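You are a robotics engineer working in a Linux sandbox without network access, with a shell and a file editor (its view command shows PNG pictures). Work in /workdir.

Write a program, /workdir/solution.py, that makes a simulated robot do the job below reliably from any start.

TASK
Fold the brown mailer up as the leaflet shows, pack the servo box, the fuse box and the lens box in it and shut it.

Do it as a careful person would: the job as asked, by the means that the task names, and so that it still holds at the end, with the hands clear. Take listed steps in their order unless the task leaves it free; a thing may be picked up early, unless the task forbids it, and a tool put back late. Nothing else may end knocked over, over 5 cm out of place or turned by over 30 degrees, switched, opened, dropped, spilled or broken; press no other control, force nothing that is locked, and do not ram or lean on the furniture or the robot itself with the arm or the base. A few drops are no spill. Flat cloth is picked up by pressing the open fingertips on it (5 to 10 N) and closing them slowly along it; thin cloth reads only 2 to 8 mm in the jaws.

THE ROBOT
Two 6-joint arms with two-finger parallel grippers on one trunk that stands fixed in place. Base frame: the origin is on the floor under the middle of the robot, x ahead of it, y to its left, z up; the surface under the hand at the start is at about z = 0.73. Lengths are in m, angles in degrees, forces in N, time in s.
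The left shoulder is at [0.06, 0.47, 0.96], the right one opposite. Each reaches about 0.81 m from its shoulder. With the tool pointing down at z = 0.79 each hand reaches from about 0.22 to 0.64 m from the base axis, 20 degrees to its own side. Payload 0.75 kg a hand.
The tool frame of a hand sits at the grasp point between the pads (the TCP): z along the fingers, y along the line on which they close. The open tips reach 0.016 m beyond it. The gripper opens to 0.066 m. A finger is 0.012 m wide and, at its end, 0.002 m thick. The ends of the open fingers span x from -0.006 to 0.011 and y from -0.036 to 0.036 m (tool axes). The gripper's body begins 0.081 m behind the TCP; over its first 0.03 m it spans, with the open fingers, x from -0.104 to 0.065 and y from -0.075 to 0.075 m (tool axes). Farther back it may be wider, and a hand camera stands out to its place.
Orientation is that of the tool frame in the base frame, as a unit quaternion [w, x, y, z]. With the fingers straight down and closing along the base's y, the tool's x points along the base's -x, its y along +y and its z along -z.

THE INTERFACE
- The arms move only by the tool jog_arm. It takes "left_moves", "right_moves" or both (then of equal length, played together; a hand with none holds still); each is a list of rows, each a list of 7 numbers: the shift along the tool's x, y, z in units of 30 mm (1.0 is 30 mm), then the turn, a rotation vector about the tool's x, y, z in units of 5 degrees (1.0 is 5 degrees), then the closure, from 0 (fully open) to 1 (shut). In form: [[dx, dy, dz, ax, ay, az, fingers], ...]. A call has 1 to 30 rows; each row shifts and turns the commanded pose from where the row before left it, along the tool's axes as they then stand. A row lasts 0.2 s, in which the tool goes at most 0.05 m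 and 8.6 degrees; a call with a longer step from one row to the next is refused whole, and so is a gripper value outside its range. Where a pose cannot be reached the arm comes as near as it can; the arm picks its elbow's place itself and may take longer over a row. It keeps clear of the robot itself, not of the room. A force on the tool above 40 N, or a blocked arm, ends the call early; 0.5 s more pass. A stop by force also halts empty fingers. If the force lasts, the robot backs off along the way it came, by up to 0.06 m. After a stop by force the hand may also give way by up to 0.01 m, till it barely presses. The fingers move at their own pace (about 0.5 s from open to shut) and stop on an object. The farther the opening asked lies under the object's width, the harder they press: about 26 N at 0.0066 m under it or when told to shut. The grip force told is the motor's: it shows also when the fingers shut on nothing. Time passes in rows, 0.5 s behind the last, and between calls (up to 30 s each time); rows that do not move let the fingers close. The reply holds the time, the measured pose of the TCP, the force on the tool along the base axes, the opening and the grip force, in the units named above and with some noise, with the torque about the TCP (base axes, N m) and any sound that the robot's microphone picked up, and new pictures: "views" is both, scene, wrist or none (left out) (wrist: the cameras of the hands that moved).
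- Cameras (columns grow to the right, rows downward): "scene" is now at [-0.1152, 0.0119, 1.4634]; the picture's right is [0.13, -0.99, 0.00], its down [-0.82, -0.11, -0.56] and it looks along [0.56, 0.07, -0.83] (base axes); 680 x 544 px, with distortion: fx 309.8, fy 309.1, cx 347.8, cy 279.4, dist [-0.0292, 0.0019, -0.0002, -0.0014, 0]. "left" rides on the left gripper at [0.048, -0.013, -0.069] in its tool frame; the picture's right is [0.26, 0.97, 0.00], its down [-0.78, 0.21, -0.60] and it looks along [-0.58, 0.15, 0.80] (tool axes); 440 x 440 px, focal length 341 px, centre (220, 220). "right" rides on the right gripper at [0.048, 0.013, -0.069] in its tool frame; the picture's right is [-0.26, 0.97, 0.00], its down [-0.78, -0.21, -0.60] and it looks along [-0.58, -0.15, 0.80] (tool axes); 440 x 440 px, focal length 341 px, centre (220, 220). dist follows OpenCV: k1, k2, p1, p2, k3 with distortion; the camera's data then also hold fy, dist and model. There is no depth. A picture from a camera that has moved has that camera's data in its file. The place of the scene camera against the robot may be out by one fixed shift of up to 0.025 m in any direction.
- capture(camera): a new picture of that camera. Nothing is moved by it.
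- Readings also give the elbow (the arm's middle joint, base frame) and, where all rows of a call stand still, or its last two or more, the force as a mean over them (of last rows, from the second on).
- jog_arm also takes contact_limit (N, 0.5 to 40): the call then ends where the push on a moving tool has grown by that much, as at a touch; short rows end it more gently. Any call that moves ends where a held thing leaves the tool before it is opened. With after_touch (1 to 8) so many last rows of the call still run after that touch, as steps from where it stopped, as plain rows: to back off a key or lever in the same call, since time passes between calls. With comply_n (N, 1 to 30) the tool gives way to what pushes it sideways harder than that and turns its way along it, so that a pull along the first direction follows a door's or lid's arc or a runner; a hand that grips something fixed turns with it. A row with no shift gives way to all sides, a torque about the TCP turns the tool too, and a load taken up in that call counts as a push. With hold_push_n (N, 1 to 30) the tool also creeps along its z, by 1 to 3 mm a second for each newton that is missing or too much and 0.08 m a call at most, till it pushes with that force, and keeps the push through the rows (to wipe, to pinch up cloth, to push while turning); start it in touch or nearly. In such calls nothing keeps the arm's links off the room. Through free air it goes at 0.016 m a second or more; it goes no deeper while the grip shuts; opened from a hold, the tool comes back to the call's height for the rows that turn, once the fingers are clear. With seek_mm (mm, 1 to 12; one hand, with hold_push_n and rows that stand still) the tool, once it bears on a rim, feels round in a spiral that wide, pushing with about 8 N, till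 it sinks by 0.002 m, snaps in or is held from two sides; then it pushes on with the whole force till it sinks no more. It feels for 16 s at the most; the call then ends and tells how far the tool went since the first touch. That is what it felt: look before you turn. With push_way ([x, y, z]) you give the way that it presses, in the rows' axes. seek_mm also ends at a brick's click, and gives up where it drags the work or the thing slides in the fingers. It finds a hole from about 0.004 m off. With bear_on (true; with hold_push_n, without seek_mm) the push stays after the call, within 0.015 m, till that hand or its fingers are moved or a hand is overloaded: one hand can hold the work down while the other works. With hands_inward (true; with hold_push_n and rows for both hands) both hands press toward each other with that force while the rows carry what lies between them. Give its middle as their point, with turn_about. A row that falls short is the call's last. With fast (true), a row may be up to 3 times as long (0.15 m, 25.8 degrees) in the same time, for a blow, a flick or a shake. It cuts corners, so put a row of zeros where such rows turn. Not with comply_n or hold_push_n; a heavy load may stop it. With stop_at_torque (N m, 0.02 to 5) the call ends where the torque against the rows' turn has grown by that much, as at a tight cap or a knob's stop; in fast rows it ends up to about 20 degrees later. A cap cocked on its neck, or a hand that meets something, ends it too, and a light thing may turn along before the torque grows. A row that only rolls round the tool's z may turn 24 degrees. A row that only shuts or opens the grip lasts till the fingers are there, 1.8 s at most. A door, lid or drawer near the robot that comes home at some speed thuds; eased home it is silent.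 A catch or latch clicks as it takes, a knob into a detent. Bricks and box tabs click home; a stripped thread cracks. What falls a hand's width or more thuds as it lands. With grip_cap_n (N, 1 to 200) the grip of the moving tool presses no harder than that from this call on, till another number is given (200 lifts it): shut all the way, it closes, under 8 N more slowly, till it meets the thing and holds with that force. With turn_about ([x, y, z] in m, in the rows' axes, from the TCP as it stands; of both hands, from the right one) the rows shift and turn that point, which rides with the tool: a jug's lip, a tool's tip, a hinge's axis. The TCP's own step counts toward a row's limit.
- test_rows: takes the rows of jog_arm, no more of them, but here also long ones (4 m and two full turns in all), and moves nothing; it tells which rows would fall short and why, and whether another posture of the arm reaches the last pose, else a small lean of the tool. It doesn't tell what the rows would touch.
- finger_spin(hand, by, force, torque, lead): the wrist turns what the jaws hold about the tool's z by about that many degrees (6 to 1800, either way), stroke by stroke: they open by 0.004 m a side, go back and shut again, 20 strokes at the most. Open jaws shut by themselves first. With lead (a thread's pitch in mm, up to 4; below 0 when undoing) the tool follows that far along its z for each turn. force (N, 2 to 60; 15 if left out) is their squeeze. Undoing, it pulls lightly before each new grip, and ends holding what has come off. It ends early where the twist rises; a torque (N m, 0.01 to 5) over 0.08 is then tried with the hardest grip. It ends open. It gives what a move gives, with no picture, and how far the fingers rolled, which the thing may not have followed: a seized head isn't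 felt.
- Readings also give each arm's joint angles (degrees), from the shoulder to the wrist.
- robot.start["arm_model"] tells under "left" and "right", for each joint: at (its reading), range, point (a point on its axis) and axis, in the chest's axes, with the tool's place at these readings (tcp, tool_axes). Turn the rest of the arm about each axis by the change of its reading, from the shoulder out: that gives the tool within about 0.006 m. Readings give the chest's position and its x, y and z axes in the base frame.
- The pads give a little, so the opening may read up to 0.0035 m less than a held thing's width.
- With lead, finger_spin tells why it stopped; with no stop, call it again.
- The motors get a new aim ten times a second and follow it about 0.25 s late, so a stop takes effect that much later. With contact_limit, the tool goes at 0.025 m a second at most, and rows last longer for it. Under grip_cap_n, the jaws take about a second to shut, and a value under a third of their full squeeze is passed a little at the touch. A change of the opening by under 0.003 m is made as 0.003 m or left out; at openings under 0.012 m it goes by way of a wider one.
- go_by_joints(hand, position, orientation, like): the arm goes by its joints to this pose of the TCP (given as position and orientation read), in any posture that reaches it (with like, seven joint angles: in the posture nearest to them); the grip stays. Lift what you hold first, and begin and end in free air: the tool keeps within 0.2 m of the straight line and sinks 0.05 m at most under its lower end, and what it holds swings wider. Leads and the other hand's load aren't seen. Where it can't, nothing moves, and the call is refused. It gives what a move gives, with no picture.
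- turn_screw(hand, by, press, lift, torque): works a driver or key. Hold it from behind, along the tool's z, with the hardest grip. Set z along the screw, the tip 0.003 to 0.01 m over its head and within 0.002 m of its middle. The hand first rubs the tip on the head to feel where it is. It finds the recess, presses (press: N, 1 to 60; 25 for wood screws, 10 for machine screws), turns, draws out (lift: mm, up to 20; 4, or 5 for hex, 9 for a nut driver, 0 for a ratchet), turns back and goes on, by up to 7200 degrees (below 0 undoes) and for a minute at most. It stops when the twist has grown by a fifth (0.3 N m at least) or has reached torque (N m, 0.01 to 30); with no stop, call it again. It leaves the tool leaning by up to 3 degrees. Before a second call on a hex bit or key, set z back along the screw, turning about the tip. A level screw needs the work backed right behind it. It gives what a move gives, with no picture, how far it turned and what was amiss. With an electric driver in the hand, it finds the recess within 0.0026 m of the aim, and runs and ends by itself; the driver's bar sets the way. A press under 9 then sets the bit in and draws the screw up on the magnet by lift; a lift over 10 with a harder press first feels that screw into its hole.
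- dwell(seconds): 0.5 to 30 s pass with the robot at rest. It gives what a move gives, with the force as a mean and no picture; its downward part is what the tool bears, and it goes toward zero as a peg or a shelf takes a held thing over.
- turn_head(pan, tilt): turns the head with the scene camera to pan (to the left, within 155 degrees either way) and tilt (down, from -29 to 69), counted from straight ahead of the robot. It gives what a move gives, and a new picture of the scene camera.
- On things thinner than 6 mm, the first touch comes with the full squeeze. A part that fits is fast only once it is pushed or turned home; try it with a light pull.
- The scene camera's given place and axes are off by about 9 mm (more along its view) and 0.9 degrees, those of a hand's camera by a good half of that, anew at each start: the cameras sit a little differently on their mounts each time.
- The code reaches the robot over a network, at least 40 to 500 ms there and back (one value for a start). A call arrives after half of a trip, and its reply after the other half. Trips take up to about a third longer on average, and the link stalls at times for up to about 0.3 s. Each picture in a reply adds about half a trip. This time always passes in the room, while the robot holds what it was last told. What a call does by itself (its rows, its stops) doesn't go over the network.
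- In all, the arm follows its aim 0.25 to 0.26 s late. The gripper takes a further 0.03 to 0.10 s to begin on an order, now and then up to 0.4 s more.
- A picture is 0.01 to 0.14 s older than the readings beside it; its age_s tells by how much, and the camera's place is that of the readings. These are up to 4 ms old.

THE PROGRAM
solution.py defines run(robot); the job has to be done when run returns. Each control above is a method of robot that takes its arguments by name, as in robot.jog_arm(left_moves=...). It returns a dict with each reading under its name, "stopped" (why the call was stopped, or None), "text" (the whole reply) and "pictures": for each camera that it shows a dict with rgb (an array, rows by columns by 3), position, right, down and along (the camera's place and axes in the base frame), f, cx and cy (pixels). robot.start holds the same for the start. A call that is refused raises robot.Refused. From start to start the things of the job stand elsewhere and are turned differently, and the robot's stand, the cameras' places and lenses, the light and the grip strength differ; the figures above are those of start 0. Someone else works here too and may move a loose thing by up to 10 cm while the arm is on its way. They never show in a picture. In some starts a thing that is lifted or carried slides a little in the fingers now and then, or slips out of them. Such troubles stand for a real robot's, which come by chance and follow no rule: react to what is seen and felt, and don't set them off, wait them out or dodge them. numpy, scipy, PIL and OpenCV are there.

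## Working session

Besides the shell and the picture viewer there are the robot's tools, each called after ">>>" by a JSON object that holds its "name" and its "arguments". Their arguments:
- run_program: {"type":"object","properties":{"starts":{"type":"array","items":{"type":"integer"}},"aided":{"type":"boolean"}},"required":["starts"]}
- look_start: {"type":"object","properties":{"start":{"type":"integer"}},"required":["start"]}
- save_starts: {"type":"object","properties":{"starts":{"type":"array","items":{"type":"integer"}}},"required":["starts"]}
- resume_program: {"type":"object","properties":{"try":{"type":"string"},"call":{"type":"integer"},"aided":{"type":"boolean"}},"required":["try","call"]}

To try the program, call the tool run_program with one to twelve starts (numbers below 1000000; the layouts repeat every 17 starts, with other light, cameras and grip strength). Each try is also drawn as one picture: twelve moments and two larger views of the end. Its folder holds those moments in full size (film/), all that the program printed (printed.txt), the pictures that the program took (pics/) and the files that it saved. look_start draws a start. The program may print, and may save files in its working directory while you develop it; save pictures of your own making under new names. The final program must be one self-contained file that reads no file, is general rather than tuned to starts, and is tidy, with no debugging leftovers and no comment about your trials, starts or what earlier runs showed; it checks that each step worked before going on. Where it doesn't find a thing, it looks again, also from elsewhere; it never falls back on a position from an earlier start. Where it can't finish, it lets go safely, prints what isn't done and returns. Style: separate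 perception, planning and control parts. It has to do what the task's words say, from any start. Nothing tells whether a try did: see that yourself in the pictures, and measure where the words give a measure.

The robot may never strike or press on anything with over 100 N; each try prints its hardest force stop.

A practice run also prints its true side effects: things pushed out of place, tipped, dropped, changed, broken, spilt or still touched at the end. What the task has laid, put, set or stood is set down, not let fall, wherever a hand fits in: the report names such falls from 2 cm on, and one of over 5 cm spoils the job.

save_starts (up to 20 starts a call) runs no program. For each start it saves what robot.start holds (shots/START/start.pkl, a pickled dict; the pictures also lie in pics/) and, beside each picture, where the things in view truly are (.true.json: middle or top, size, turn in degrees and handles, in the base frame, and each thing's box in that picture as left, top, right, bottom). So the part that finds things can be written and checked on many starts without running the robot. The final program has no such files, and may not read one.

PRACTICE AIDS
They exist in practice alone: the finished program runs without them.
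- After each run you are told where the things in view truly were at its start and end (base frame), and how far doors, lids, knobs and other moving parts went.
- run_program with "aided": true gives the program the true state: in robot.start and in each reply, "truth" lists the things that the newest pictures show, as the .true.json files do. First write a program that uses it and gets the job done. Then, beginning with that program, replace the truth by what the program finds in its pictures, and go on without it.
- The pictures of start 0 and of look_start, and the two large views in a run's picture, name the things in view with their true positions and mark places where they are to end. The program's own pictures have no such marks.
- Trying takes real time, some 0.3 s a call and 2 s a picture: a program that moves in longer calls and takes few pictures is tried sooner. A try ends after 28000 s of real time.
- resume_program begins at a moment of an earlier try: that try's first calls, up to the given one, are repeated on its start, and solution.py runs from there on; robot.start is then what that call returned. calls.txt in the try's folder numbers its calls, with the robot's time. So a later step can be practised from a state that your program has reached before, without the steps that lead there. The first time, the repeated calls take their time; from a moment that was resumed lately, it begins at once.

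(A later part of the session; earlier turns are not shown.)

```bash
cd /workdir; cat src/k_control.py
```

```text
# ----------------------------------------------------------------------------
# Control
# ----------------------------------------------------------------------------

SAG_PER_METRE = np.radians([0, 2.65, 1.3, 5.5, 5.5, 0])
UNLOADED_PLAY = np.radians([0.3, 0.22, 0.29, 0.22, 0.13, 0.34])
JOINT_STIFFNESS = vec(55, 265, 227, 37, 37, 10)
JOINT_ENDS = np.radians([(-174.5, -103.5, 2.5, -174.5, -104.5, -174.5), (174.5, 69.5, 177.5, 174.5, 125.5, 174.5)])


def sag_at(hand, joints):
    """How far the hand's weight turns each joint."""
    tool, axes, pivots, directions = chain(hand, joints)
    return SAG_PER_METRE * (directions * np.cross(tool - 0.12 * axes[:, 2] - pivots, -Z)).sum(1)


def blend(a, b, share):
    swing = from_rotvec(share * to_rotvec(a.axes.T @ b.axes))
    return Pose(a.position + share * (b.position - a.position), a.axes @ swing, b.grip)


def steps_between(a, b, step, step_angle):
    angle = np.degrees(np.linalg.norm(to_rotvec(a.axes.T @ b.axes)))
    return max(1, int(np.ceil(max(np.linalg.norm(b.position - a.position) / step, angle / step_angle) - 1e-6)))


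def subdivide(paths, step, step_angle):
    """The paths of one or two hands, cut together into short steps; their first poses are left out."""
    length = max(len(path) for path in paths.values())
    paths = {hand: path + path[-1:] * (length - len(path)) for hand, path in paths.items()}
    fine = {hand: [] for hand in paths}
    for k in range(1, length):
        count = max(steps_between(path[k - 1], path[k], step, step_angle) for path in paths.values())
        for hand, path in paths.items():
            fine[hand] += [blend(path[k - 1], path[k], (i + 1) / count) for i in range(count)]
    return fine


def jog_row(a, b):
    shift = a.axes.T @ (b.position - a.position) / 0.03
    swing = np.degrees(to_rotvec(a.axes.T @ b.axes)) / 5
    return [float(value) for value in (*shift, *swing, b.grip)]


class Arm:
    """What an arm was last told: the true pose wanted, and the command that makes up for its errors.

    `push` is the force that the hand is to exert at `pusher`, a point in the tool's frame.
    """

    def __init__(self, hand, goal, command, joints):
        self.hand, self.goal, self.command, self.joints = hand, goal, command, joints
        self.slack, self.push, self.pusher = np.zeros(6), np.zeros(3), TIP
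        self.carrying = False

    def command_for(self, pose, belief):
        zeros, foot = belief.x[ZEROS[self.hand]], belief.x[FOOT[self.hand]]
        true = inverse_kinematics(self.hand, pose.position - foot, pose.axes, self.joints + zeros)
        if true is None:
            raise NoWay(f"the {self.hand} arm cannot reach {np.round(pose.position, 3)}")
        tool, axes, pivots, directions = chain(self.hand, true)
        torques = (directions * np.cross(tool + axes @ self.pusher - pivots, self.push)).sum(1)
        joints, sag = true - zeros + torques / JOINT_STIFFNESS, sag_at(self.hand, true)
        play = UNLOADED_PLAY + 0.42 * np.abs(sag)
        self.slack = np.clip(self.slack + 6 * (joints - self.joints), -play, play)
        self.joints, self.goal = joints, pose
        wanted = joints + self.slack - sag
        allowed = np.clip(wanted, *JOINT_ENDS)
        if np.abs(wanted - allowed).max() > np.radians(4):
            raise NoWay(f"a joint of the {self.hand} arm is at its end")
        return Pose(*chain(self.hand, allowed)[:2], pose.grip)


class Rig:
    """Moves the hands in true coordinates, with the calibration held in the belief."""

    def __init__(self, robot):
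        self.robot, self.reply, self.belief, self.arms = robot, robot.start, Belief(), {}
        self.clicks, self.last_moved = 0, "left"
        for hand in SIDE:
            self.resync(hand, self.resting_command(hand, 0.0))

    def call(self, name, **arguments):
        try:
            reply = getattr(self.robot, name)(**arguments)
        except self.robot.Refused as refusal:
            raise Failure(f"{name} was refused ({refusal})") from refusal
        self.clicks += str(reply.get("heard")).count("click")
        self.reply = {**self.reply, "pictures": {}, "heard": None, **reply}
        return self.reply

    def resting_command(self, hand, grip):
        """The command that keeps an arm where it is; a stop leaves both arms with theirs."""
        joints = read_joints(self.reply, hand)
        return Pose(*chain(hand, joints - 0.8 * sag_at(hand, joints))[:2], grip)

    def resync(self, hand, command):
        """Takes the arm to be where it is wanted, under a given command."""
        self.arms[hand] = Arm(hand, self.pose(hand, command.grip), command, read_joints(self.reply, hand))

    def pose(self, hand, grip=None):
        tool = self.belief.arm(hand, read_joints(self.reply, hand))[:2]
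        return Pose(*tool, self.arms[hand].goal.grip if grip is None else grip)

    def goal(self, hand):
        return self.arms[hand].goal

    def opening(self, hand):
        return self.reply[hand + "_gripper_width"]

    def grips(self, hand):
        return self.goal(hand).grip == 1 and self.opening(hand) > MM

    def tip(self, hand, finger=0):
        position, axes, _ = self.pose(hand)
        return position + axes @ (TIP + Y * finger * self.opening(hand) / 2)

    def torque(self, hand):
        return vec(*self.reply[hand + "_wrist_torque"])

    def lag(self, hand):
        return self.pose(hand).position - self.goal(hand).position

    def jump(self, hand, pose):
        """Goes by the joints to a pose in free air; the wrist is then unwound and the command is known exactly."""
        x, y, z, w = map(float, Rotation.from_matrix(pose.axes).as_quat())
        self.call("go_by_joints", hand=hand, position=pose.position.tolist(), orientation=[w, x, y, z],
                  like=joint_readings(hand, upright_joints(hand, pose.position, pose.axes)))
        self.resync(hand, pose._replace(grip=self.goal(hand).grip))

    def move(self, paths, step=0.03, step_angle=6.5, hold=0, **options):
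        """Moves one or both hands along straight lines through poses."""
        wanted = subdivide({h: [self.goal(h)] + list(path) for h, path in paths.items()}, step, step_angle)
        arms = {h: copy.copy(self.arms[h]) for h in paths}
        commands = {h: [arms[h].command_for(pose, self.belief) for pose in path] for h, path in wanted.items()}
        self.arms.update(arms)
        self.follow({h: path + path[-1:] * hold for h, path in commands.items()}, options)

    def follow(self, commands, options):
        while any(commands.values()):
            commands = subdivide({h: [self.arms[h].command] + path for h, path in commands.items()}, 0.048, 8.4)
            played = self.play({h: path[:30] for h, path in commands.items()}, options)
            commands = {h: path[played:] for h, path in commands.items()}

    def play(self, commands, options):
        """Sends one call's worth of commands and tells how many of them were carried out."""
        rows = {h + "_moves": [jog_row(a, b) for a, b in zip([self.arms[h].command] + path, path)]
                for h, path in commands.items()}
        reply = self.call("jog_arm", **rows, **options)
        row = re.search(r"stopped in row (\d+)", reply["text"])
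        played = int(row.group(1)) if row else max(len(path) for path in commands.values())
        for hand, path in commands.items():
            self.arms[hand].command, self.last_moved = path[played - 1], hand
        stop = reply["stopped"] or ("out of reach" if "out of reach" in reply["text"] else "")
        if "left the tool" in stop and not any(self.arms[hand].carrying for hand in commands):
            self.take_up_again()
        elif stop:
            for hand in SIDE:
                self.resync(hand, self.resting_command(hand, self.arms[hand].command.grip))
            raise Failure(f"a move was cut short ({stop})")
        return played

    def take_up_again(self):
        """Restores the commands after a harmless stop."""
        commands = {hand: [arm.command] for hand, arm in self.arms.items()}
        for hand, arm in self.arms.items():
            arm.command = self.resting_command(hand, arm.command.grip)
        self.follow(commands, {})

    def go(self, hand, *poses, **options):
        self.move({hand: poses}, **options)

    def shift(self, hand, by, **options):
        self.go(hand, shifted(self.goal(hand), by), **options)

    def grip(self, hand, grip, hold=2, **options):
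        self.go(hand, self.goal(hand)._replace(grip=grip), hold=hold, **options)

    def land(self, hand, pose, step=0.004, **options):
        """Goes slowly to a nearby pose, making up for how far the hand now is beside its goal."""
        self.go(hand, shifted(pose, -self.lag(hand) * (1, 1, 0)), step=step, **options)

    def back_out(self, hand, distance, **options):
        self.shift(hand, -distance * self.goal(hand).axes[:, 2], **options)

    def exert(self, hand, force, finger=0, at=TIP):
        """Sets the force that a point of a finger is to exert in the moves that follow."""
        self.arms[hand].push = np.zeros(3) + force
        self.arms[hand].pusher = at + Y * finger * self.opening(hand) / 2

    def press(self, hand, force, finger=0):
        """Makes a hand push down with a force where it stands; 0 lets go."""
        start = self.arms[hand].push
        for share in (0.4, 1.0) if force else (1.0,):
            self.exert(hand, start + share * (-Z * force - start), finger)
            self.go(hand, self.goal(hand))

    def pressing(self, hand):
        return self.arms[hand].push.any()

    def wait(self, seconds):
        for waited in range(0, seconds, 30):
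            self.call("dwell", seconds=min(30, seconds - waited))

    def view(self, camera):
        return View(camera, self.call("capture", camera=camera))
```

```bash
cd /workdir; cat src/m_skills.py; cat dev/mk.py; cat dev/hook.py
```

```text
FREE_GRIP = {"grip_cap_n": 200}
TOWING_PUSH = 11


class Skills:
    """Looking, travelling and holding: what all steps of the job are made of."""

    def __init__(self, robot):
        self.rig = Rig(robot)
        self.belief = self.rig.belief
        self.bay, self.boxes, self.last_views = None, {}, {}
        self.failed_grasps = {name: [] for name in BOX_SIZE}
        self.former = {}  # the angles that folds had before the latest work on them

    def view(self, camera):
        self.last_views[camera] = self.rig.view(camera)
        return self.last_views[camera]

    def look(self, *hands, slip=0.7 * MM, earlier=()):
        """Updates the belief from the scene camera and some hands' cameras; the mailer may have moved by `slip`."""
        self.belief.unsettle(slip, 0.7)
        outcome = updated(self.belief, [*map(self.view, ("scene", *hands)), *earlier], self.former)
        self.belief.adopt(outcome.belief)
        return outcome

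    def visit_vantage(self, hand, hinges, prior, earlier):
        """Takes a hand's camera, if it can, to where it sees some hinges best, from another side than `earlier`."""
        joints = {h: read_joints(self.rig.reply, h) for h in SIDE}
        view = self.last_views[hand].imagined(joints, {h: self.rig.opening(h) for h in SIDE})
        doubtful = self.belief.copy()
        doubtful.cov = prior.cov
        for pose in best_vantages(doubtful, self.obstacles(hand), view, hinges, earlier)[:6]:
            with contextlib.suppress(NoWay):
                self.travel(hand, pose, hold=2)
                return True
        return False

    def measure(self, hand, hinges, least=2):
        """Looks at some hinges till their angles are known; where there is room, from at least so many sides."""
        prior, views = self.belief.copy(), []
        while len(views) < 4 and self.visit_vantage(hand, hinges, prior, views):
            self.belief.adopt(prior)
            missed = self.look(hand, slip=3 * MM, earlier=views).missed
            views.append(self.last_views[hand])
            if all(self.belief.knows(name) and len(views) >= least + (name in missed) for name in hinges):
                break
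        if not all(map(self.belief.knows, hinges)):
            raise Failure(f"the {hinges[0]} part is not to be seen")
        self.former = {}

    def obstacles(self, hand, belief=None, without=None, load=(), other_at_home=False):
        other = OTHER[hand]
        pose = home(other) if other_at_home else self.rig.pose(other)
        clouds = [box_cloud(box) for box in self.boxes.values() if box.name != without]
        clouds.append(arm_cloud(other, upright_joints(other, pose.position, pose.axes), pose.grip))
        return Obstacles(hand, (belief or self.belief).frames(), self.bay, np.vstack(clouds), load)

    def both_obstacles(self, **options):
        """The obstacles for each hand while the other is at home."""
        return {hand: self.obstacles(hand, other_at_home=True, **options) for hand in SIDE}

    def travel(self, hand, goal, **options):
        if self.rig.pressing(hand):
            self.retire(hand)
        route = plan_route(self.obstacles(hand), self.rig.goal(hand), goal, waypoints(self.belief, hand))
        self.rig.go(hand, *route, **options)

    def approach(self, hand, plan, back=0.06):
        """Travels to just before the pose that plan() gives, looks again from there, and moves in."""
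        for _ in range(3):
            pose = off_table(plan())
            self.travel(hand, above(pose, back), hold=2, **FREE_GRIP)
            self.look(hand)
            if np.linalg.norm(off_table(plan()).position - pose.position) < 0.012:
                pose = off_table(plan())
                self.rig.go(hand, above(pose, back), pose)
                return
        raise Failure("the mailer does not stay in its place")

    def retire(self, hand, back=0.06):
        """Lifts a hand off what it bears on or holds."""
        self.rig.exert(hand, 0)
        if self.rig.grips(hand):
            self.rig.grip(hand, grip_for(self.rig.opening(hand) / MM + 20), **FREE_GRIP)
        pose = self.rig.goal(hand)
        self.rig.go(hand, shifted(pose, 8 * MM * Z), above(pose, back))

    def go_home(self, hand):
        if np.linalg.norm(self.rig.goal(hand).position - home(hand).position) > 0.03:
            self.travel(hand, home(hand), **FREE_GRIP)

    def let_go(self):
        """Frees both hands from wherever a step has left them, and takes them home."""
        for hand in (self.rig.last_moved, OTHER[self.rig.last_moved]):
            self.rig.exert(hand, 0)
            with contextlib.suppress(Failure):
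                if self.rig.tip(hand)[2] < TABLE + 0.2:
                    self.rig.grip(hand, grip_for(self.rig.opening(hand) / MM + 10), **FREE_GRIP)
                    self.rig.shift(hand, 0.012 * Z, hold=1)
                    self.rig.back_out(hand, 0.06, step=0.012)
            with contextlib.suppress(Failure):
                self.travel(hand, home(hand), **FREE_GRIP)
            self.rig.jump(hand, home(hand))

    def recover(self):
        """Lets go after a mishap, and sees where the mailer is and how the folds stand that were being worked on."""
        self.let_go()
        before = self.belief.copy()
        doubtful = [name for name in HINGES if before.leeway(name) > 5]
        self.look(slip=0.01)
        for name in doubtful:
            self.belief.expect(name, before.fold(name), before.leeway(name))
        for hand in SIDE:
            hinges = [name for name in doubtful if self.nearest_hand(name) == hand]
            if hinges:
                with contextlib.suppress(Failure):
                    self.measure(hand, hinges)
                self.go_home(hand)

    def nearest_hand(self, panel="floor"):
        return hand_for(self.belief.middle(panel)[1])

    def ensure(self, aim, done, act, tries=3):
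        """Acts till an aim is seen to be reached; after a mishap the hands let go and all is looked at anew."""
        for _ in range(tries):
            if done():
                return
            try:
                act()
            except Failure as failure:
                print(f"While trying to {aim}: {failure}.")
                self.recover()
        if not done():
            raise Failure(f"could not {aim}")

    @contextlib.contextmanager
    def folding(self, outcomes):
        """Work on hinges: afterwards they are expected at the given (angle, spread), or after a mishap anywhere."""
        before = {name: self.belief.fold(name) for name in outcomes}
        self.former = {name: angle for name, angle in before.items() if abs(outcomes[name][0] - angle) > 12}
        try:
            yield
        except Failure:
            for name, (angle, spread) in outcomes.items():
                self.belief.expect(name, (angle + before[name]) / 2, max(spread, abs(angle - before[name]) / 3))
            raise
        for name, (angle, spread) in outcomes.items():
            self.belief.expect(name, angle, spread)

    def bear_on(self, hand, plan, force, finger=0, back=0.06):
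        """Sets fingertips on the place that plan() gives and keeps pressing there."""
        if not self.rig.pressing(hand):
            self.approach(hand, lambda: shifted(plan(), 8 * MM * Z), back)
            self.rig.land(hand, plan())
            self.rig.press(hand, force, finger)

    def anchor(self, hand):
        """Holds the blank down with both fingers, rocking the hand till they bear alike."""
        rig = self.rig
        if not rig.pressing(hand):
            self.bear_on(hand, lambda: anchor_pose(self.belief, hand), 20)
            self.belief.doubt(hand + " inner", 4)
            for _ in range(4):
                pose = rig.goal(hand)
                axis = unit(np.cross(pose.axes[:, 1], Z))
                torque = rig.torque(hand) @ axis
                if abs(torque) < 0.22:
                    break
                rig.go(hand, swung(pose, pose.position + pose.axes @ TIP, axis, np.clip(0.8 * torque, -0.6, 0.6)), hold=2)

    def tow(self, place):
        """Slides the mailer toward a place under a fingertip of each hand."""
        rig = self.rig
        holds, place = tow_plan(self.belief, self.both_obstacles, place)
        for hand in SIDE:
            self.go_home(hand)
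        for hand, hold in holds.items():
            self.bear_on(hand, lambda: towing_pose(self.belief, hand, hold), TOWING_PUSH)
        start, offsets = self.belief.x[POSE].copy(), {hand: np.zeros(3) for hand in SIDE}
        held = {hand: rig.goal(hand)._replace(position=rig.pose(hand).position) for hand in SIDE}
        self.belief.x[POSE] = place
        self.belief.loosen(POSE, (5 * MM, 5 * MM, 0.04))
        for leg in np.split(np.linspace(start, place, 11)[1:], (4, 7, 9)):
            paths = {hand: [towed(held[hand], start, step) for step in leg] for hand in SIDE}
            for hand, path in paths.items():
                rig.exert(hand, TOWING_PUSH * (0.33 * unit(path[-1].position - rig.pose(hand).position) - Z))
            rig.move({hand: [shifted(pose, offsets[hand]) for pose in paths[hand]] for hand in SIDE}, step=0.008)
            for hand, path in paths.items():
                offsets[hand] += 0.8 * (path[-1].position - rig.pose(hand).position) * (1, 1, 0)
        for hand in SIDE:
            rig.exert(hand, -TOWING_PUSH * Z)
        rig.move({hand: [shifted(rig.goal(hand), rig.lag(hand))] for hand in SIDE})
        for hand in SIDE:
            self.retire(hand)
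        self.look(*SIDE)

    def bend(self, hand, hinge, top, pose, panel, force, seconds):
        """Pushes a hinge over to an angle, holds it there till the crease has set, and eases off."""
        rig = self.rig

        def normal(angle):
            return inner_normal(self.belief, panel, {hinge: angle})

        def short_of(angle):
            return shifted(pose(angle), -0.012 * normal(angle))

        self.approach(hand, lambda: short_of(self.belief.fold(hinge)))
        angles = np.linspace(self.belief.fold(hinge), top, 2 + int((top - self.belief.fold(hinge)) / 6))
        try:
            for part in np.array_split(angles, 2):
                rig.exert(hand, force * normal(part[-1]))
                rig.go(hand, *map(pose, part), step=0.012, step_angle=3)
            rig.wait(seconds)
        finally:
            reached = min(angles, key=lambda angle: np.linalg.norm(pose(angle).position - rig.goal(hand).position))
            end = max(angles[0], 0.55 * reached - 15)
            rig.exert(hand, 0)
            rig.go(hand, *map(pose, np.linspace(reached, end, 6)), short_of(end), step=0.015)
        self.retire(hand)


class Boxes(Skills):
    """Finding and moving the small boxes."""

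    def standing_height(self, place):
        frames, point = self.belief.frames(), vec(*place[:2], TABLE + CARD)[None]
        return CARD if min(panel_gap(frames, name, point) for name in PANELS) < 2 * MM else 0.0

    def sight_box(self, hand, name, near):
        """Updates a box's place from a hand's camera; tells whether the box is near that place."""
        box = fit_box(self.belief, self.view(hand), name, near, self.standing_height(near))
        if box and box.place[1] < self.bay.left + 0.08:
            self.boxes[name] = box
            return True
        return False

    def inspect(self, name, near):
        """Looks closely at a place where a box may be."""
        target = vec(*near[:2], TABLE + BOX_HEIGHT)
        hands = sorted(SIDE, key=lambda hand: np.linalg.norm(target - SHOULDER[hand]))
        for hand, spin in itertools.product(hands[:1 + (abs(near[1]) < 0.1)], (0, 150)):
            pose = vantage_near(self.obstacles(hand), target, 0.2, 0, -20 * (spin > 0) + 20 * (spin == 0), spin, 0.025)
            if pose is not None:
                with contextlib.suppress(NoWay):
                    self.travel(hand, pose, hold=2)
                    if self.sight_box(hand, name, target):
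                        return True
        return False

    def search_views(self):
        """Views of the bay: the scene camera's with the arms out of its way, then the hands' from above."""
        for hand in SIDE:
            self.go_home(hand)
        yield self.view("scene")
        middle = (self.bay.left + self.bay.right) / 2
        for hand, x, y in itertools.product(SIDE, (0.27, 0.46), (0.22, 0.05)):
            pose = vantage_near(self.obstacles(hand), vec(x, middle + SIDE[hand] * y, TABLE), 0.32, 0, 10, 90)
            if pose is not None:
                self.go_home(OTHER[hand])
                self.travel(hand, pose, hold=2)
                yield self.view(hand)

    def find_box(self, name):
        last, tried = self.boxes.pop(name, None), []
        centre = last.place[:2] if last else vec(0.38, (self.bay.left + self.bay.right) / 2)
        for view in self.search_views():
            spots = spot_boxes(self.belief, view, name, self.bay)
            for spot in sorted(spots, key=lambda spot: np.linalg.norm(spot - centre) + (spot[1] > self.bay.left)):
                taken = [box.place[:2] for box in self.boxes.values()]
                if all(np.linalg.norm(spot - other) > 0.015 for other in tried + taken):
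                    if self.inspect(name, spot):
                        return
                    tried.append(spot)
        raise Failure(f"the {name} box is not to be seen")

    def box(self, name):
        if name not in self.boxes:
            self.find_box(name)
        return self.boxes[name]

    def check_boxes(self, names):
        """Finds those of some boxes again that the scene camera does not show where they were."""
        view = self.view("scene")
        for name in names:
            box = self.boxes.get(name)
            spots = spot_boxes(self.belief, view, name, self.bay)
            if box is None or not (any(np.linalg.norm(spot - box.place[:2]) < 0.015 for spot in spots)
                                   or self.inspect(name, box.place)):
                self.find_box(name)

    def grasps(self, name):
        """The grasps for a box; for one at the bay's border they may reach over it."""
        box = self.box(name)
        grasps = rated_grasps(box, self.both_obstacles(without=name))
        if not grasps:
            self.bay.clearings.append(box.place)
            grasps = rated_grasps(box, self.both_obstacles(without=name))
        return {grasp: room / (1 + self.failed_grasps[name].count(grasp)) for grasp, room in grasps.items()}

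    def holds(self, hand, width):
        return width - 4.5 * MM < self.rig.opening(hand) < width + 2 * MM

    def pick(self, name, grasp):
        """Grips a box, if it is still where the grasp was planned; tells whether it does."""
        rig, hand, planned = self.rig, grasp.hand, self.boxes[name]
        self.go_home(OTHER[hand])
        self.travel(hand, hover_pose(planned, grasp), hold=2, **FREE_GRIP)
        if not self.sight_box(hand, name, planned.place):
            self.find_box(name)
            return False
< truncated lines 313-324 >
...           rig.grip(hand, pose.grip, **FREE_GRIP)
        rig.go(hand, shifted(pose, 0.025 * Z), hover_pose(box, grasp))
        return False

    def transfer(self, name, grasp, target, inside=False):
        """Carries a box, low over the table, to a target and sees where it has come to stand."""
        self.failed_grasps[name].append(tuple(grasp))
        if not self.pick(name, grasp):
            return
        rig, hand, box = self.rig, grasp.hand, self.boxes[name]
        offset = (rig.pose(hand).position - grasp_pose(box, grasp).position) @ rig.goal(hand).axes * (1, 0, 1)
        held, over, down = (shifted(pose, pose.axes @ offset)._replace(grip=1.0)
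                            for pose in (grasp_pose(box, grasp), way_in(target, grasp, inside), grasp_pose(target, grasp)))
        obstacles = self.obstacles(hand, without=name, load=(box_cloud(box) - held.position) @ held.axes)
        stops = [shifted(held, 0.025 * Z), over]
        beside = shifted(down, self.belief.point(-20, SIDE[hand] * 160, 28) - target.place)
        if inside and obstacles.room_at(beside) > CLEARANCE:
            stops.insert(1, beside)
        try:
            route = [pose for a, b in zip(stops, stops[1:])
                     for pose in plan_route(obstacles, a, b, waypoints(self.belief, hand))]
            rig.arms[hand].carrying = True
            rig.go(hand, stops[0], step=0.012)
            rig.go(hand, *route, hold=2)
            if not self.holds(hand, grasp_width(box, grasp)):
                raise Failure(f"the {name} box has slipped out")
            rig.go(hand, shifted(down, -0.028 * down.axes[:, 2]), step=0.015, hold=1)
            rig.land(hand, shifted(down, 6 * MM * Z), step=0.008, hold=1)
            rig.land(hand, down, step=0.003, hold=1)
            if rig.lag(hand)[2] > 5 * MM:
                raise Failure(f"the {name} box does not go down into its place")
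        except Failure:
            del self.boxes[name]
            if rig.arms[hand].carrying and self.holds(hand, grasp_width(box, grasp)):
                rig.go(hand, *plan_route(obstacles, rig.goal(hand), stops[0], waypoints(self.belief, hand)), hold=1)
                rig.land(hand, held, hold=1)
            raise
        finally:
            rig.arms[hand].carrying = False
        self.boxes[name], self.failed_grasps[name] = target, []
        rig.grip(hand, grasp_pose(target, grasp, 5).grip, **FREE_GRIP)
        rig.go(hand, way_in(target, grasp, inside), *([] if inside else [hover_pose(target, grasp)]), step=0.02, hold=2)
        if not (self.sight_box(hand, name, target.place) or self.inspect(name, target.place)):
            self.find_box(name)

    def park(self, names, zones, later=None):
        """Moves one of some boxes out of some zones, if it may be to where it is no hindrance later and easy to pack."""
        packing = supposed(self.belief, work_places(self.bay)[1], OPEN_BOX) if later else self.belief
        for name in names:
            plan = parking_plan(self.box(name), self.grasps(name), self.bay, self.both_obstacles(without=name), zones, later,
                                slot(packing, name), self.both_obstacles(belief=packing, without=name))
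            if plan:
                return self.transfer(name, *plan)
        raise NoWay(f"no free place for the {' or '.join(names)} box")

    def make_room(self, needed, later):
        """Clears the outlines `needed` of boxes, and as far as there is room also those needed `later`."""
        def standing_in(zones):
            return [name for name in BOX_SIZE if zones.gap(self.box(name)) < 2 * MM]

        needed, later = Zones(needed), Zones(later)
        self.check_boxes(BOX_SIZE)
        self.ensure("move the boxes out of the way", lambda: not standing_in(needed),
                    lambda: self.park(standing_in(needed), needed, later), tries=8)
#!/usr/bin/env python3
"""mk.py [UPTO [run call]...] [NAME=value...] | final: src (+ hook) -> solution.py"""
import sys,glob,zlib,base64,pickle,py_compile
src=''.join(open(f).read() for f in sorted(glob.glob('/workdir/src/[a-y]_*.py')))
if sys.argv[1:2]==['final']:
    open('/workdir/solution.py','w').write(src); py_compile.compile('/workdir/solution.py',doraise=True); sys.exit()
opts=[a for a in sys.argv[1:] if '=' in a]; args=[a for a in sys.argv[1:] if '=' not in a]
states={}; upto=int(args[0]) if args else 99
for run,n in zip(args[1::2],args[2::2]):
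    d=sorted(glob.glob('/workdir/runs/'+run+'*'))[0]; raw=open(f'{d}/state_{n}.pkl','rb').read(); s=pickle.loads(raw)
    t=s.get('time') or next(e for e in pickle.load(open(d+'/log.pkl','rb')) if e['n']==int(n))['reply']['time']
    states[float(t)]=base64.b64encode(zlib.compress(raw)).decode(); print('resume',d.split('/')[-1],'call',s['calls'],'t',t)
open('/workdir/solution.py','w').write(src+f'\nSTATES={states!r}\nUPTO={upto}\n'+open('/workdir/dev/hook.py').read()+'\n'.join(opts)+'\n')
py_compile.compile('/workdir/solution.py',doraise=True)

import pickle, base64, zlib, sys, time as _time, traceback
np.set_printoptions(precision=1, suppress=True, linewidth=200)
LOG = open('log.txt', 'w')
_print = print
def print(*a):
    LOG.write(' '.join(str(x) for x in a) + '\n'); LOG.flush()
def fmt(v, n=0): return ','.join(f'{x:.{n}f}' for x in v)
TRUE_NAME = {'front': 'front wall', 'back': 'back wall', 'lid': 'lid', 'tuck': 'tuck flap'}
for _s in SIDE:
    TRUE_NAME.update({_s + ' front ear': _s + ' front ear', _s + ' back ear': _s + ' back ear', _s + ' wing': _s + ' lid wing',
                      _s + ' outer': _s + ' outer wall', _s + ' top': _s + ' wall top', _s + ' inner': _s + ' inner wall'})
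def short(n): return ''.join(w[0] for w in n.split())
class Dev:
    calls = 0; truth = {}; seen = set(); derived = set(); log = []; step = 0; job = None
def absorb(r):
    Dev.seen = set(); Dev.derived = set()
    for t in r.get('truth', []):
        n = t['name'].replace('brown mailer ', ''); Dev.truth[n] = t; Dev.seen.add(n)
    m = Dev.truth.get('brown mailer')
    for w, sign in (('front', -1), ('back', 1)):
        ears = [Dev.truth[f'{s} {w} ear'] for s in SIDE if f'{s} {w} ear' in Dev.seen]
        if m and ears and w + ' wall' not in Dev.seen and Dev.truth.get(w + ' wall', {}).get('now', 0) > 30:
            a = np.mean([vec(*e['axis']) * np.sign(e['axis'][2]) for e in ears], 0); u = rot(Z, m['yaw'] + 90) @ X
            Dev.truth[w + ' wall'] = dict(Dev.truth[w + ' wall'], now=round(float(np.degrees(np.arctan2(a[2], sign * a @ u))), 1)); Dev.derived.add(w + ' wall')
def true_folds(seen=False): return {n: Dev.truth[t]['now'] for n, t in TRUE_NAME.items() if t in Dev.truth and (not seen or t in Dev.seen | Dev.derived)}
def true_text():
    m = Dev.truth.get('brown mailer')
    if not m: return ''
    return f"M{fmt(1000*vec(*m['centre'][:2]))},{wrap(m['yaw']+90, 360):.0f}" + (f",t{m['tilt']:.0f} " if m['tilt'] > 0.9 else ' ') + ' '.join(f"{short(n)}={a:.0f}" for n, a in true_folds(True).items() if abs(a) > 1.9)
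SKIP = {'call', 'play', 'follow', 'move', 'go', 'view', 'act', '<lambda>', 'ensure', 'reach_fold', '<listcomp>', 'run', '<module>', 'logged_look', 'checked_ensure', 'logged_move', 'shift', 'command_by_joints', 'main', 'logged_sight'}
def tag():
    names, f = [], sys._getframe(1)
    while f:
        if f.f_code.co_filename == tag.__code__.co_filename and f.f_code.co_name not in SKIP: names.append(f.f_code.co_name)
        f = f.f_back
    return '/'.join(names[::-1][1:][-3:])
_call = Rig.call
def call(self, name, **kw):
    r = _call(self, name, **kw); Dev.calls += 1; absorb(r)
    hands = [h for h in SIDE if h + '_moves' in kw]
    Dev.log.append(dict(n=Dev.calls, name=name, reply={k: (v if k != 'pictures' else {c: {a: b for a, b in p.items() if a != 'rgb'} for c, p in v.items()}) for k, v in r.items() if k not in ('truth',)}, truth=dict(Dev.truth), seen=set(Dev.seen), x=self.belief.x.copy(), cov=self.belief.cov.copy() if name == 'capture' else None,
                        arms={h: (self.arms[h].joints.copy(), self.arms[h].slack.copy(), self.arms[h].push.copy()) for h in hands}, tag=tag()))
    extra = [l[:110] for l in r['text'].split('\n') if not l.startswith(('time', 'left_', 'right_', 'chest', 'head pan', 'left joints allow', 'right joints allow')) and 'stops so far' not in l]
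    if name == 'capture': Dev.pictures.append((kw['camera'], true_folds(True))); return r
    out = f"#{Dev.calls} {tag()}"
    for h in hands:
        out += f" {h[0]}:{fmt(1000*self.belief.axes.T@(self.tip(h)-self.belief.origin))} e{fmt(1000*self.lag(h))} F{fmt(r[h+'_contact_force'])} w{1000*self.opening(h):.1f}/{r[h+'_finger_force']:.0f}"
    print(out, '|', true_text(), *(['!!'] + extra if extra and name == 'jog_arm' else []))
    return r
Rig.call = call
Dev.pictures = []
def true_pose(b):
    m = Dev.truth['brown mailer']; src = [vec(0, 0)]; dst = [vec(*m['centre'][:2])]
    piv = {'front': (-56.5, 0), 'back': (56.5, 0), 'left outer': (0, 93), 'right outer': (0, -93)}
    for n, p in piv.items():
        if TRUE_NAME[n] in Dev.seen: src.append(vec(*p) * MM); dst.append(vec(*Dev.truth[TRUE_NAME[n]]['pivot'][:2]))
    src, dst = np.array(src), np.array(dst); a, c = src - src.mean(0), dst - dst.mean(0); y0 = np.radians(m['yaw'] + 90)
    yaw = np.arctan2((a[:, 0] * c[:, 1] - a[:, 1] * c[:, 0]).sum() + 0.004 * np.sin(y0), (a * c).sum() + 0.004 * np.cos(y0))
    return vec(*(dst.mean(0) - turn(Z, yaw)[:2, :2] @ src.mean(0)), yaw)
_look = Skills.look
def logged_look(self, *hands, **kw):
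    Dev.pictures = []; t = _time.process_time(); o = _look(self, *hands, **kw); b = self.belief
    seen = {}
    for _, folds in Dev.pictures: seen.update(folds)
    text = ''
    if 'brown mailer' in Dev.truth:
        d = b.x[POSE] - true_pose(b); text = f"dP{fmt(1000*d[:2],1)},{np.degrees(wrap(d[2])):.1f} "
    for n in HINGES:
        true = seen.get(n); s = np.degrees(b.spread(FOLD[n]))
        if n in b.settled and (true is None or abs(b.fold(n) - true) < 12): continue
        if true is not None and abs(b.fold(n) - true) > 2.5:
            text += f"{short(n)}={b.fold(n):.0f}~{s:.0f}({true:.0f})! "
            if abs(b.fold(n) - true) > max(5, 3 * s):
                text += 'FALSE '
                if CHEAT: b.expect(n, true, 2)
        elif s > 3: text += f"{short(n)}={b.fold(n):.0f}~{s:.0f} "
    print(f"#{Dev.calls} LOOK {tag()} {','.join(hands)} {_time.process_time()-t:.1f}s {text}" + (f"unseen {set(('scene',)+hands)-o.seen} " if len(o.seen) <= len(hands) else '') + (f"missed {[short(m) for m in o.missed]}" if o.missed else ''))
    return o
Skills.look = logged_look
_sight = Boxes.sight_box
def logged_sight(self, hand, name, near):
    ok = _sight(self, hand, name, near); t = next((t for n, t in Dev.truth.items() if n.startswith(name)), None); text = ''
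    if ok: box = self.boxes[name]; text = f"{fmt(1000*box.place[:2])},{box.yaw:.0f}"
    if t: text += f" true {fmt(1000*vec(*t['centre']))},{t['yaw']:.0f}" + (f" tilt {t['tilt']:.0f}" if t.get('tilt', 0) > 1 else '')
    print(f"#{Dev.calls} SIGHT {tag()} {hand} {name} {ok} {text}")
    return ok
Boxes.sight_box = logged_sight
def checkpoint(job, name):
    rig = job.rig
    arms = {h: dict(a.__dict__, goal=tuple(a.goal), command=tuple(a.command)) for h, a in rig.arms.items()}
    views = {c: dict(v.__dict__, rgb=v.rgb.shape, smooth=None) for c, v in job.last_views.items()}
    extra = {k: v for k, v in job.__dict__.items() if k not in ('rig', 'belief', 'bay', 'boxes', 'last_views')}
    pickle.dump(dict(time=rig.reply['time'], calls=Dev.calls, step=Dev.step, truth=Dev.truth, belief=rig.belief.__dict__, arms=arms, clicks=rig.clicks, views=views, extra=extra,
                     bay=job.bay and tuple(job.bay), boxes={n: tuple(b) for n, b in job.boxes.items()}), open(f'state_{Dev.calls}.pkl', 'wb'))
    print(f"== {Dev.calls} t={rig.reply['time']:.0f} {name}", true_text())
class Abort(Exception): pass
Dev.tries = {}; Dev.first = 0; BUDGET = 1100; RETRIES = 2
_ensure = Skills.ensure
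def checked_ensure(self, aim, done, act, *a, **kw):
    def main():
        Dev.tries[aim] = Dev.tries.get(aim, 0) + 1
        checkpoint(self, aim)
        if Dev.calls - Dev.first > BUDGET or (Dev.tries[aim] > RETRIES and not aim.startswith(('move', 'tow', 'fold the back part', 'pack'))): raise Abort(aim)
        act()
    return _ensure(self, aim, done, main, *a, **kw)
Skills.ensure = checked_ensure
def begin(robot):
    job = Job(robot); rig = job.rig
    if STATES and robot.start['time'] > 1:
        s = pickle.loads(zlib.decompress(base64.b64decode(STATES[min(STATES, key=lambda t: abs(t - robot.start['time']))])))
        Dev.calls, Dev.truth, Dev.step, rig.clicks = s['calls'], s['truth'], s['step'], s['clicks']; rig.belief.__dict__.update(s['belief']); job.__dict__.update(s['extra'])
        for h, a in s['arms'].items(): rig.arms[h].__dict__.update(a, goal=Pose(*a['goal']), command=Pose(*a['command']))
        job.bay = s['bay'] and Bay(*s['bay']); job.boxes = {n: Box(*b) for n, b in s['boxes'].items()}
        for c, v in s['views'].items():
            job.last_views[c] = View.__new__(View); job.last_views[c].__dict__.update(v, rgb=np.zeros(v['rgb'], np.uint8))
    absorb(robot.start); Dev.first = Dev.calls
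    return job
def run(robot):
    job = Dev.job = begin(robot); steps = job.steps(); result = 'DONE'
    try:
        for Dev.step in range(Dev.step, min(UPTO, len(steps))):
            checkpoint(job, 'STEP ' + steps[Dev.step][0]); steps[Dev.step][1]()
        Dev.step += 1; checkpoint(job, 'END')
        if UPTO >= len(steps): job.let_go()
    except (Failure, Abort) as failure:
        result = f'STOPPED in {steps[min(Dev.step, len(steps) - 1)][0]}: {failure}'
    except Exception:
        print(traceback.format_exc()); result = 'CRASH'
    print('RESULT', result, f"t={job.rig.reply['time']:.0f} cpu={_time.process_time():.0f}", true_text()); _print(result)
    pickle.dump(Dev.log, open('log.pkl', 'wb'))
_move = Rig.move
def logged_move(self, paths, *a, **kw):
    if self.belief.spread(POSE)[0] < 0.02 and NEAR:
        fr = self.belief.frames(); up = [n for n in PANELS if fr[n][0][2, 2] < 0.95]; low = {}
        fine = subdivide({h: [self.goal(h)] + list(p) for h, p in paths.items()}, 0.02, 10)
        for h, path in fine.items():
            o = OTHER[h]; tree = cKDTree(body_cloud(fine[o][-1] if o in fine else self.goal(o)))
            for p in path:
                B = body_cloud(p); g = {short(n): panel_gap(fr, n, B) for n in up}
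                g['table'] = B[:, 2].min() - TABLE; g['hand'] = tree.query(B[::3], distance_upper_bound=0.03)[0].min()
                g['plate'] = np.hypot(np.maximum(B[:, 0] - 0.18, 0), np.maximum(B[:, 2] - 0.83, 0)).min()
                for k, v in g.items(): low[h[0] + ':' + k] = min(low.get(h[0] + ':' + k, 1), v)
        bad = [f'{k}={1000*v:.0f}' for k, v in low.items() if v < 0.004]
        if bad: print('   near', *bad)
    return _move(self, paths, *a, **kw)
Rig.move = logged_move
NEAR = True
CHEAT = False
```

```bash
cd /workdir; grep -h "push_wall" runs/092_start*/log.txt | grep -o " e[-0-9]*,[-0-9]*,[-0-9]*" | tr -d ' e' | awk -F, '{n=sqrt($1*$1+$2*$2+$3*$3); printf "%d\n", n}' | sort -n | uniq -c | tr '\n' ';'; echo; grep -h "push_wall" runs/093_start6/log.txt runs/094_start13/log.txt | cut -c1-170 | head -50
```

```text
      4 0;     72 1;    103 2;    170 3;     81 4;     70 5;     37 6;     47 7;     37 8;     27 9;     15 10;     16 11;     23 12;     22 13;     13 14;      6 15;     15 16;     19 17;     17 18;     14 19;      9 20;      1 21;      2 23;      1 24;      5 25;      3 26;      1 28;      3 29;      1 30;      2 31;      1 32;      1 34;      3 35;      1 36;      2 37;      2 38;      2 40;      1 41;      3 42;      2 43;      1 46;      3 48;      1 50;
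#509 lock_side/fold_wall/push_wall l:2,138,42 e-0,-5,3 F-0,1,-5 w33.8/0 | M372,11,0 f=88 b=86 lfe=89 lbe=88 lo=65 lt=57 li=51 rfe=92 rbe=78 ri=24
#510 lock_side/fold_wall/push_wall l:3,129,48 e-2,-6,3 F-0,1,-4 w33.8/0 | M372,11,0 f=88 b=86 lfe=89 lbe=88 lo=76 lt=57 li=51 rfe=92 rbe=78 ri=24
#511 lock_side/fold_wall/push_wall l:5,118,53 e-2,-6,3 F-4,5,2 w33.6/0 | M372,11,0 f=88 b=86 lfe=89 lbe=89 lo=86 lt=57 li=51 rfe=92 rbe=78 ri=24
#512 lock_side/fold_wall/push_wall l:8,113,54 e-1,-1,0 F-4,10,2 w32.9/0 | M372,10,0 f=88 b=86 lfe=90 lbe=90 lo=90 lt=57 li=51 rfe=92 rbe=77 ri=24
#513 lock_side/fold_wall/push_wall l:3,114,54 e-5,3,-8 F1,4,-5 w33.1/0 | M372,10,0,t1 f=88 b=86 lfe=90 lbe=90 lo=90 lt=57 li=51 rfe=93 rbe=78 ri=24
#514 lock_side/fold_wall/push_wall l:3,113,54 e-6,6,-10 F-4,13,5 w32.4/0 | M372,9,0,t1 f=88 b=86 lfe=93 lbe=92 lo=90 lt=57 li=51 rfe=94 rbe=79 ri=24
#515 lock_side/fold_wall/push_wall l:3,113,55 e-6,7,-10 F-5,13,3 w32.4/0 | M372,9,0,t1 f=88 b=86 lfe=93 lbe=92 lo=90 lt=57 li=51 rfe=94 rbe=79 ri=24
#516 lock_side/fold_wall/push_wall l:3,114,56 e-5,8,-10 F-5,13,3 w32.4/0 | M372,9,0,t1 f=88 b=86 lfe=93 lbe=92 lo=90 lt=57 li=51 rfe=94 rbe=79 ri=24
#517 lock_side/fold_wall/push_wall l:5,114,57 e-3,9,-9 F-6,11,4 w32.9/0 | M373,9,0,t1 f=88 b=86 lfe=93 lbe=92 lo=90 lt=57 li=51 rfe=94 rbe=79 ri=24
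#518 lock_side/fold_wall/push_wall l:6,114,57 e-1,10,-7 F-6,11,2 w32.9/0 | M374,9,-1,t1 f=88 b=86 lfe=93 lbe=92 lo=90 lt=57 li=51 rfe=94 rbe=80 ri=24
#519 lock_side/fold_wall/push_wall l:15,110,55 e7,16,2 F-9,15,16 w33.1/0 | M380,4,-3 f=88 b=86 lfe=97 lbe=95 lo=91 lt=57 li=51 rfe=97 rbe=85 ri=24
#520 lock_side/fold_wall/push_wall l:22,101,54 e14,14,13 F-10,18,24 w34.3/0 | M384,-6,-4 f=89 b=87 lfe=99 lbe=98 lo=91 lt=57 li=51 rfe=107 rbe=97
#521 lock_side/fold_wall/push_wall l:26,96,55 e18,13,27 F2,-2,2 w36.8/0 | M388,-12,-4 f=89 b=87 lfe=102 lbe=102 lo=91 lt=57 li=51 rfe=108 rbe=101 !! stopped in row 5 (lef
#561 lock_side/fold_wall/push_wall l:1,135,42 e-2,-7,4 F1,3,-4 w33.8/0 | M388,-13,-3 f=90 b=89 lfe=95 lbe=88 lo=68 lt=57 li=51 rfe=97 rbe=88
#562 lock_side/fold_wall/push_wall l:2,127,49 e-3,-7,3 F-1,2,-4 w33.8/0 | M388,-13,-3 f=90 b=89 lfe=95 lbe=88 lo=77 lt=57 li=51 rfe=97 rbe=88
#563 lock_side/fold_wall/push_wall l:4,118,52 e-3,-6,2 F-4,7,2 w33.8/0 | M388,-13,-3 f=90 b=89 lfe=95 lbe=89 lo=86 lt=57 li=51 rfe=97 rbe=88
#564 lock_side/fold_wall/push_wall l:7,113,53 e-2,-1,0 F-7,11,5 w32.9/0 | M388,-13,-3 f=90 b=89 lfe=95 lbe=91 lo=90 lt=57 li=51 rfe=97 rbe=88
#565 lock_side/fold_wall/push_wall l:3,113,54 e-6,2,-7 F1,4,-4 w33.4/0 | M387,-13,-2 f=90 b=89 lfe=95 lbe=90 lo=90 lt=57 li=51 rfe=98 rbe=89
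#566 lock_side/fold_wall/push_wall l:2,113,53 e-6,6,-11 F-5,14,5 w32.2/0 | M387,-14,-2 f=90 b=89 lfe=95 lbe=95 lo=91 lt=57 li=51 rfe=99 rbe=89
#567 lock_side/fold_wall/push_wall l:3,113,54 e-6,7,-11 F-6,14,5 w32.2/0 | M387,-14,-2 f=90 b=89 lfe=95 lbe=95 lo=91 lt=57 li=51 rfe=99 rbe=90
#568 lock_side/fold_wall/push_wall l:3,114,55 e-5,8,-11 F-7,13,4 w32.4/0 | M388,-14,-2 f=90 b=89 lfe=95 lbe=95 lo=91 lt=57 li=51 rfe=99 rbe=90
#569 lock_side/fold_wall/push_wall l:4,114,56 e-3,9,-9 F-6,12,5 w32.9/0 | M389,-14,-3 f=90 b=89 lfe=95 lbe=95 lo=91 lt=57 li=51 rfe=99 rbe=90
#570 lock_side/fold_wall/push_wall l:5,114,56 e-3,10,-8 F-6,11,3 w32.9/0 | M389,-14,-3 f=90 b=89 lfe=95 lbe=95 lo=90 lt=57 li=51 rfe=99 rbe=90
#571 lock_side/fold_wall/push_wall l:15,111,56 e8,17,4 F-9,16,15 w33.1/0 | M395,-18,-6 f=91 b=89 lfe=96 lbe=95 lo=91 lt=57 li=51 rfe=100 rbe=94
#572 lock_side/fold_wall/push_wall l:24,102,56 e16,15,15 F-10,17,25 w34.7/0 | M400,-27,-8 f=92 b=91 lfe=97 lbe=97 lo=91 lt=57 li=51 rfe=109 rbe=106
#573 lock_side/fold_wall/push_wall l:28,99,56 e20,15,28 F5,-6,1 w36.3/0 | M405,-33,-7 f=91 b=91 lfe=102 lbe=102 lo=90 lt=57 li=51 rfe=111 rbe=107 !! stopped in row 4 (lef
#516 lock_side/fold_wall/push_wall r:1,-138,40 e-0,6,2 F0,-2,-5 w33.8/0 | M375,-26,-1 f=90 b=89 lfe=99 lbe=86 rfe=88 rbe=87 ro=65 rt=33 ri=80
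#517 lock_side/fold_wall/push_wall r:3,-130,47 e-1,6,2 F-0,-2,-6 w33.6/0 | M375,-26,-2 f=90 b=89 lfe=99 lbe=86 rfe=88 rbe=88 ro=74 rt=33 ri=80
#518 lock_side/fold_wall/push_wall r:4,-118,53 e-2,7,2 F-4,-6,2 w33.6/0 | M375,-26,-2 f=90 b=89 lfe=99 lbe=86 rfe=89 rbe=89 ro=87 rt=33 ri=80
#519 lock_side/fold_wall/push_wall r:7,-114,54 e-2,0,-1 F-7,-12,5 w33.0/0 | M375,-26,-1 f=90 b=89 lfe=99 lbe=86 rfe=90 rbe=90 ro=90 rt=33 ri=80
#520 lock_side/fold_wall/push_wall r:7,-113,57 e-2,-1,-5 F1,-7,-4 w33.0/0 | M375,-26,-2,t1 f=91 b=89 lfe=100 lbe=88 rfe=90 rbe=90 ro=90 rt=33 ri=80
#521 lock_side/fold_wall/push_wall r:5,-112,57 e-4,-3,-9 F-5,-16,4 w32.3/0 | M375,-25,-2,t1 f=90 b=89 lfe=102 lbe=89 rfe=91 rbe=90 ro=90 rt=33 ri=80
#522 lock_side/fold_wall/push_wall r:5,-111,58 e-4,-4,-8 F-5,-14,3 w32.8/0 | M374,-24,-2,t1 f=91 b=89 lfe=102 lbe=89 rfe=91 rbe=90 ro=90 rt=33 ri=80
#523 lock_side/fold_wall/push_wall r:6,-112,57 e-2,-7,-10 F-3,-11,3 w33.2/0 | M374,-24,-3 f=91 b=89 lfe=102 lbe=89 rfe=91 rbe=90 ro=90 rt=33 ri=80
#524 lock_side/fold_wall/push_wall r:6,-113,58 e-2,-8,-8 F-4,-9,2 w33.4/0 | M374,-24,-3 f=91 b=89 lfe=102 lbe=89 rfe=91 rbe=90 ro=90 rt=33 ri=80
#525 lock_side/fold_wall/push_wall r:7,-113,58 e-1,-9,-6 F-6,-11,5 w33.2/0 | M374,-24,-3 f=91 b=89 lfe=102 lbe=89 rfe=91 rbe=90 ro=90 rt=33 ri=80
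#526 lock_side/fold_wall/push_wall r:15,-110,58 e7,-12,8 F-12,-16,22 w34.0/0 | M379,-21,0 f=91 b=89 lfe=104 lbe=93 rfe=94 rbe=93 ro=90 rt=34 ri=80
#527 lock_side/fold_wall/push_wall r:22,-102,58 e14,-16,17 F0,2,2 w37.2/0 | M385,-12,1 f=92 b=90 lfe=112 lbe=103 rfe=101 rbe=101 ro=91 rt=36 ri=79 !! stopped in row 5 (ri
#571 lock_side/fold_wall/push_wall r:1,-137,43 e-1,6,3 F-1,-2,-5 w33.8/0 | M384,-10,0 f=88 b=88 lfe=99 lbe=89 rfe=93 rbe=87 ro=66 rt=33 ri=79
#572 lock_side/fold_wall/push_wall r:2,-128,49 e-3,6,3 F-2,-4,-4 w33.8/0 | M384,-10,0 f=88 b=88 lfe=99 lbe=89 rfe=93 rbe=88 ro=76 rt=33 ri=79
#573 lock_side/fold_wall/push_wall r:4,-118,54 e-3,6,2 F-4,-6,2 w33.8/0 | M384,-10,0 f=88 b=88 lfe=99 lbe=89 rfe=93 rbe=89 ro=85 rt=33 ri=79
#574 lock_side/fold_wall/push_wall r:7,-112,55 e-3,2,1 F-6,-11,6 w33.4/0 | M385,-10,0 f=88 b=88 lfe=99 lbe=89 rfe=93 rbe=91 ro=90 rt=33 ri=79
#575 lock_side/fold_wall/push_wall r:2,-111,58 e-6,1,-4 F-1,-4,-4 w33.6/0 | M383,-9,-1 f=88 b=88 lfe=102 lbe=91 rfe=93 rbe=91 ro=90 rt=33 ri=79
#576 lock_side/fold_wall/push_wall r:1,-109,59 e-7,-1,-8 F-5,-16,3 w32.8/0 | M382,-8,-1 f=88 b=88 lfe=104 lbe=92 rfe=93 rbe=92 ro=90 rt=33 ri=79
#577 lock_side/fold_wall/push_wall r:2,-110,59 e-7,-3,-9 F-3,-12,3 w33.2/0 | M383,-7,-1 f=88 b=88 lfe=104 lbe=92 rfe=93 rbe=92 ro=90 rt=33 ri=79
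#578 lock_side/fold_wall/push_wall r:2,-110,59 e-7,-5,-8 F-6,-12,6 w33.2/0 | M383,-7,-1 f=88 b=88 lfe=104 lbe=93 rfe=93 rbe=92 ro=90 rt=33 ri=79
#579 lock_side/fold_wall/push_wall r:2,-110,60 e-6,-6,-6 F-7,-12,6 w33.4/0 | M383,-7,-1 f=88 b=88 lfe=104 lbe=93 rfe=93 rbe=92 ro=90 rt=33 ri=79
#580 lock_side/fold_wall/push_wall r:3,-110,60 e-5,-6,-5 F-7,-11,9 w33.4/0 | M384,-7,-1 f=88 b=88 lfe=104 lbe=93 rfe=93 rbe=91 ro=90 rt=33 ri=79
#581 lock_side/fold_wall/push_wall r:13,-106,60 e5,-10,10 F-12,-16,22 w34.4/0 | M389,-3,2 f=89 b=88 lfe=106 lbe=98 rfe=93 rbe=92 ro=90 rt=34 ri=79
#582 lock_side/fold_wall/push_wall r:21,-101,60 e13,-14,19 F-1,0,3 w37.0/0 | M395,3,3 f=89 b=89 lfe=111 lbe=104 rfe=98 rbe=98 ro=91 rt=35 ri=79 !! stopped in row 5 (right
```

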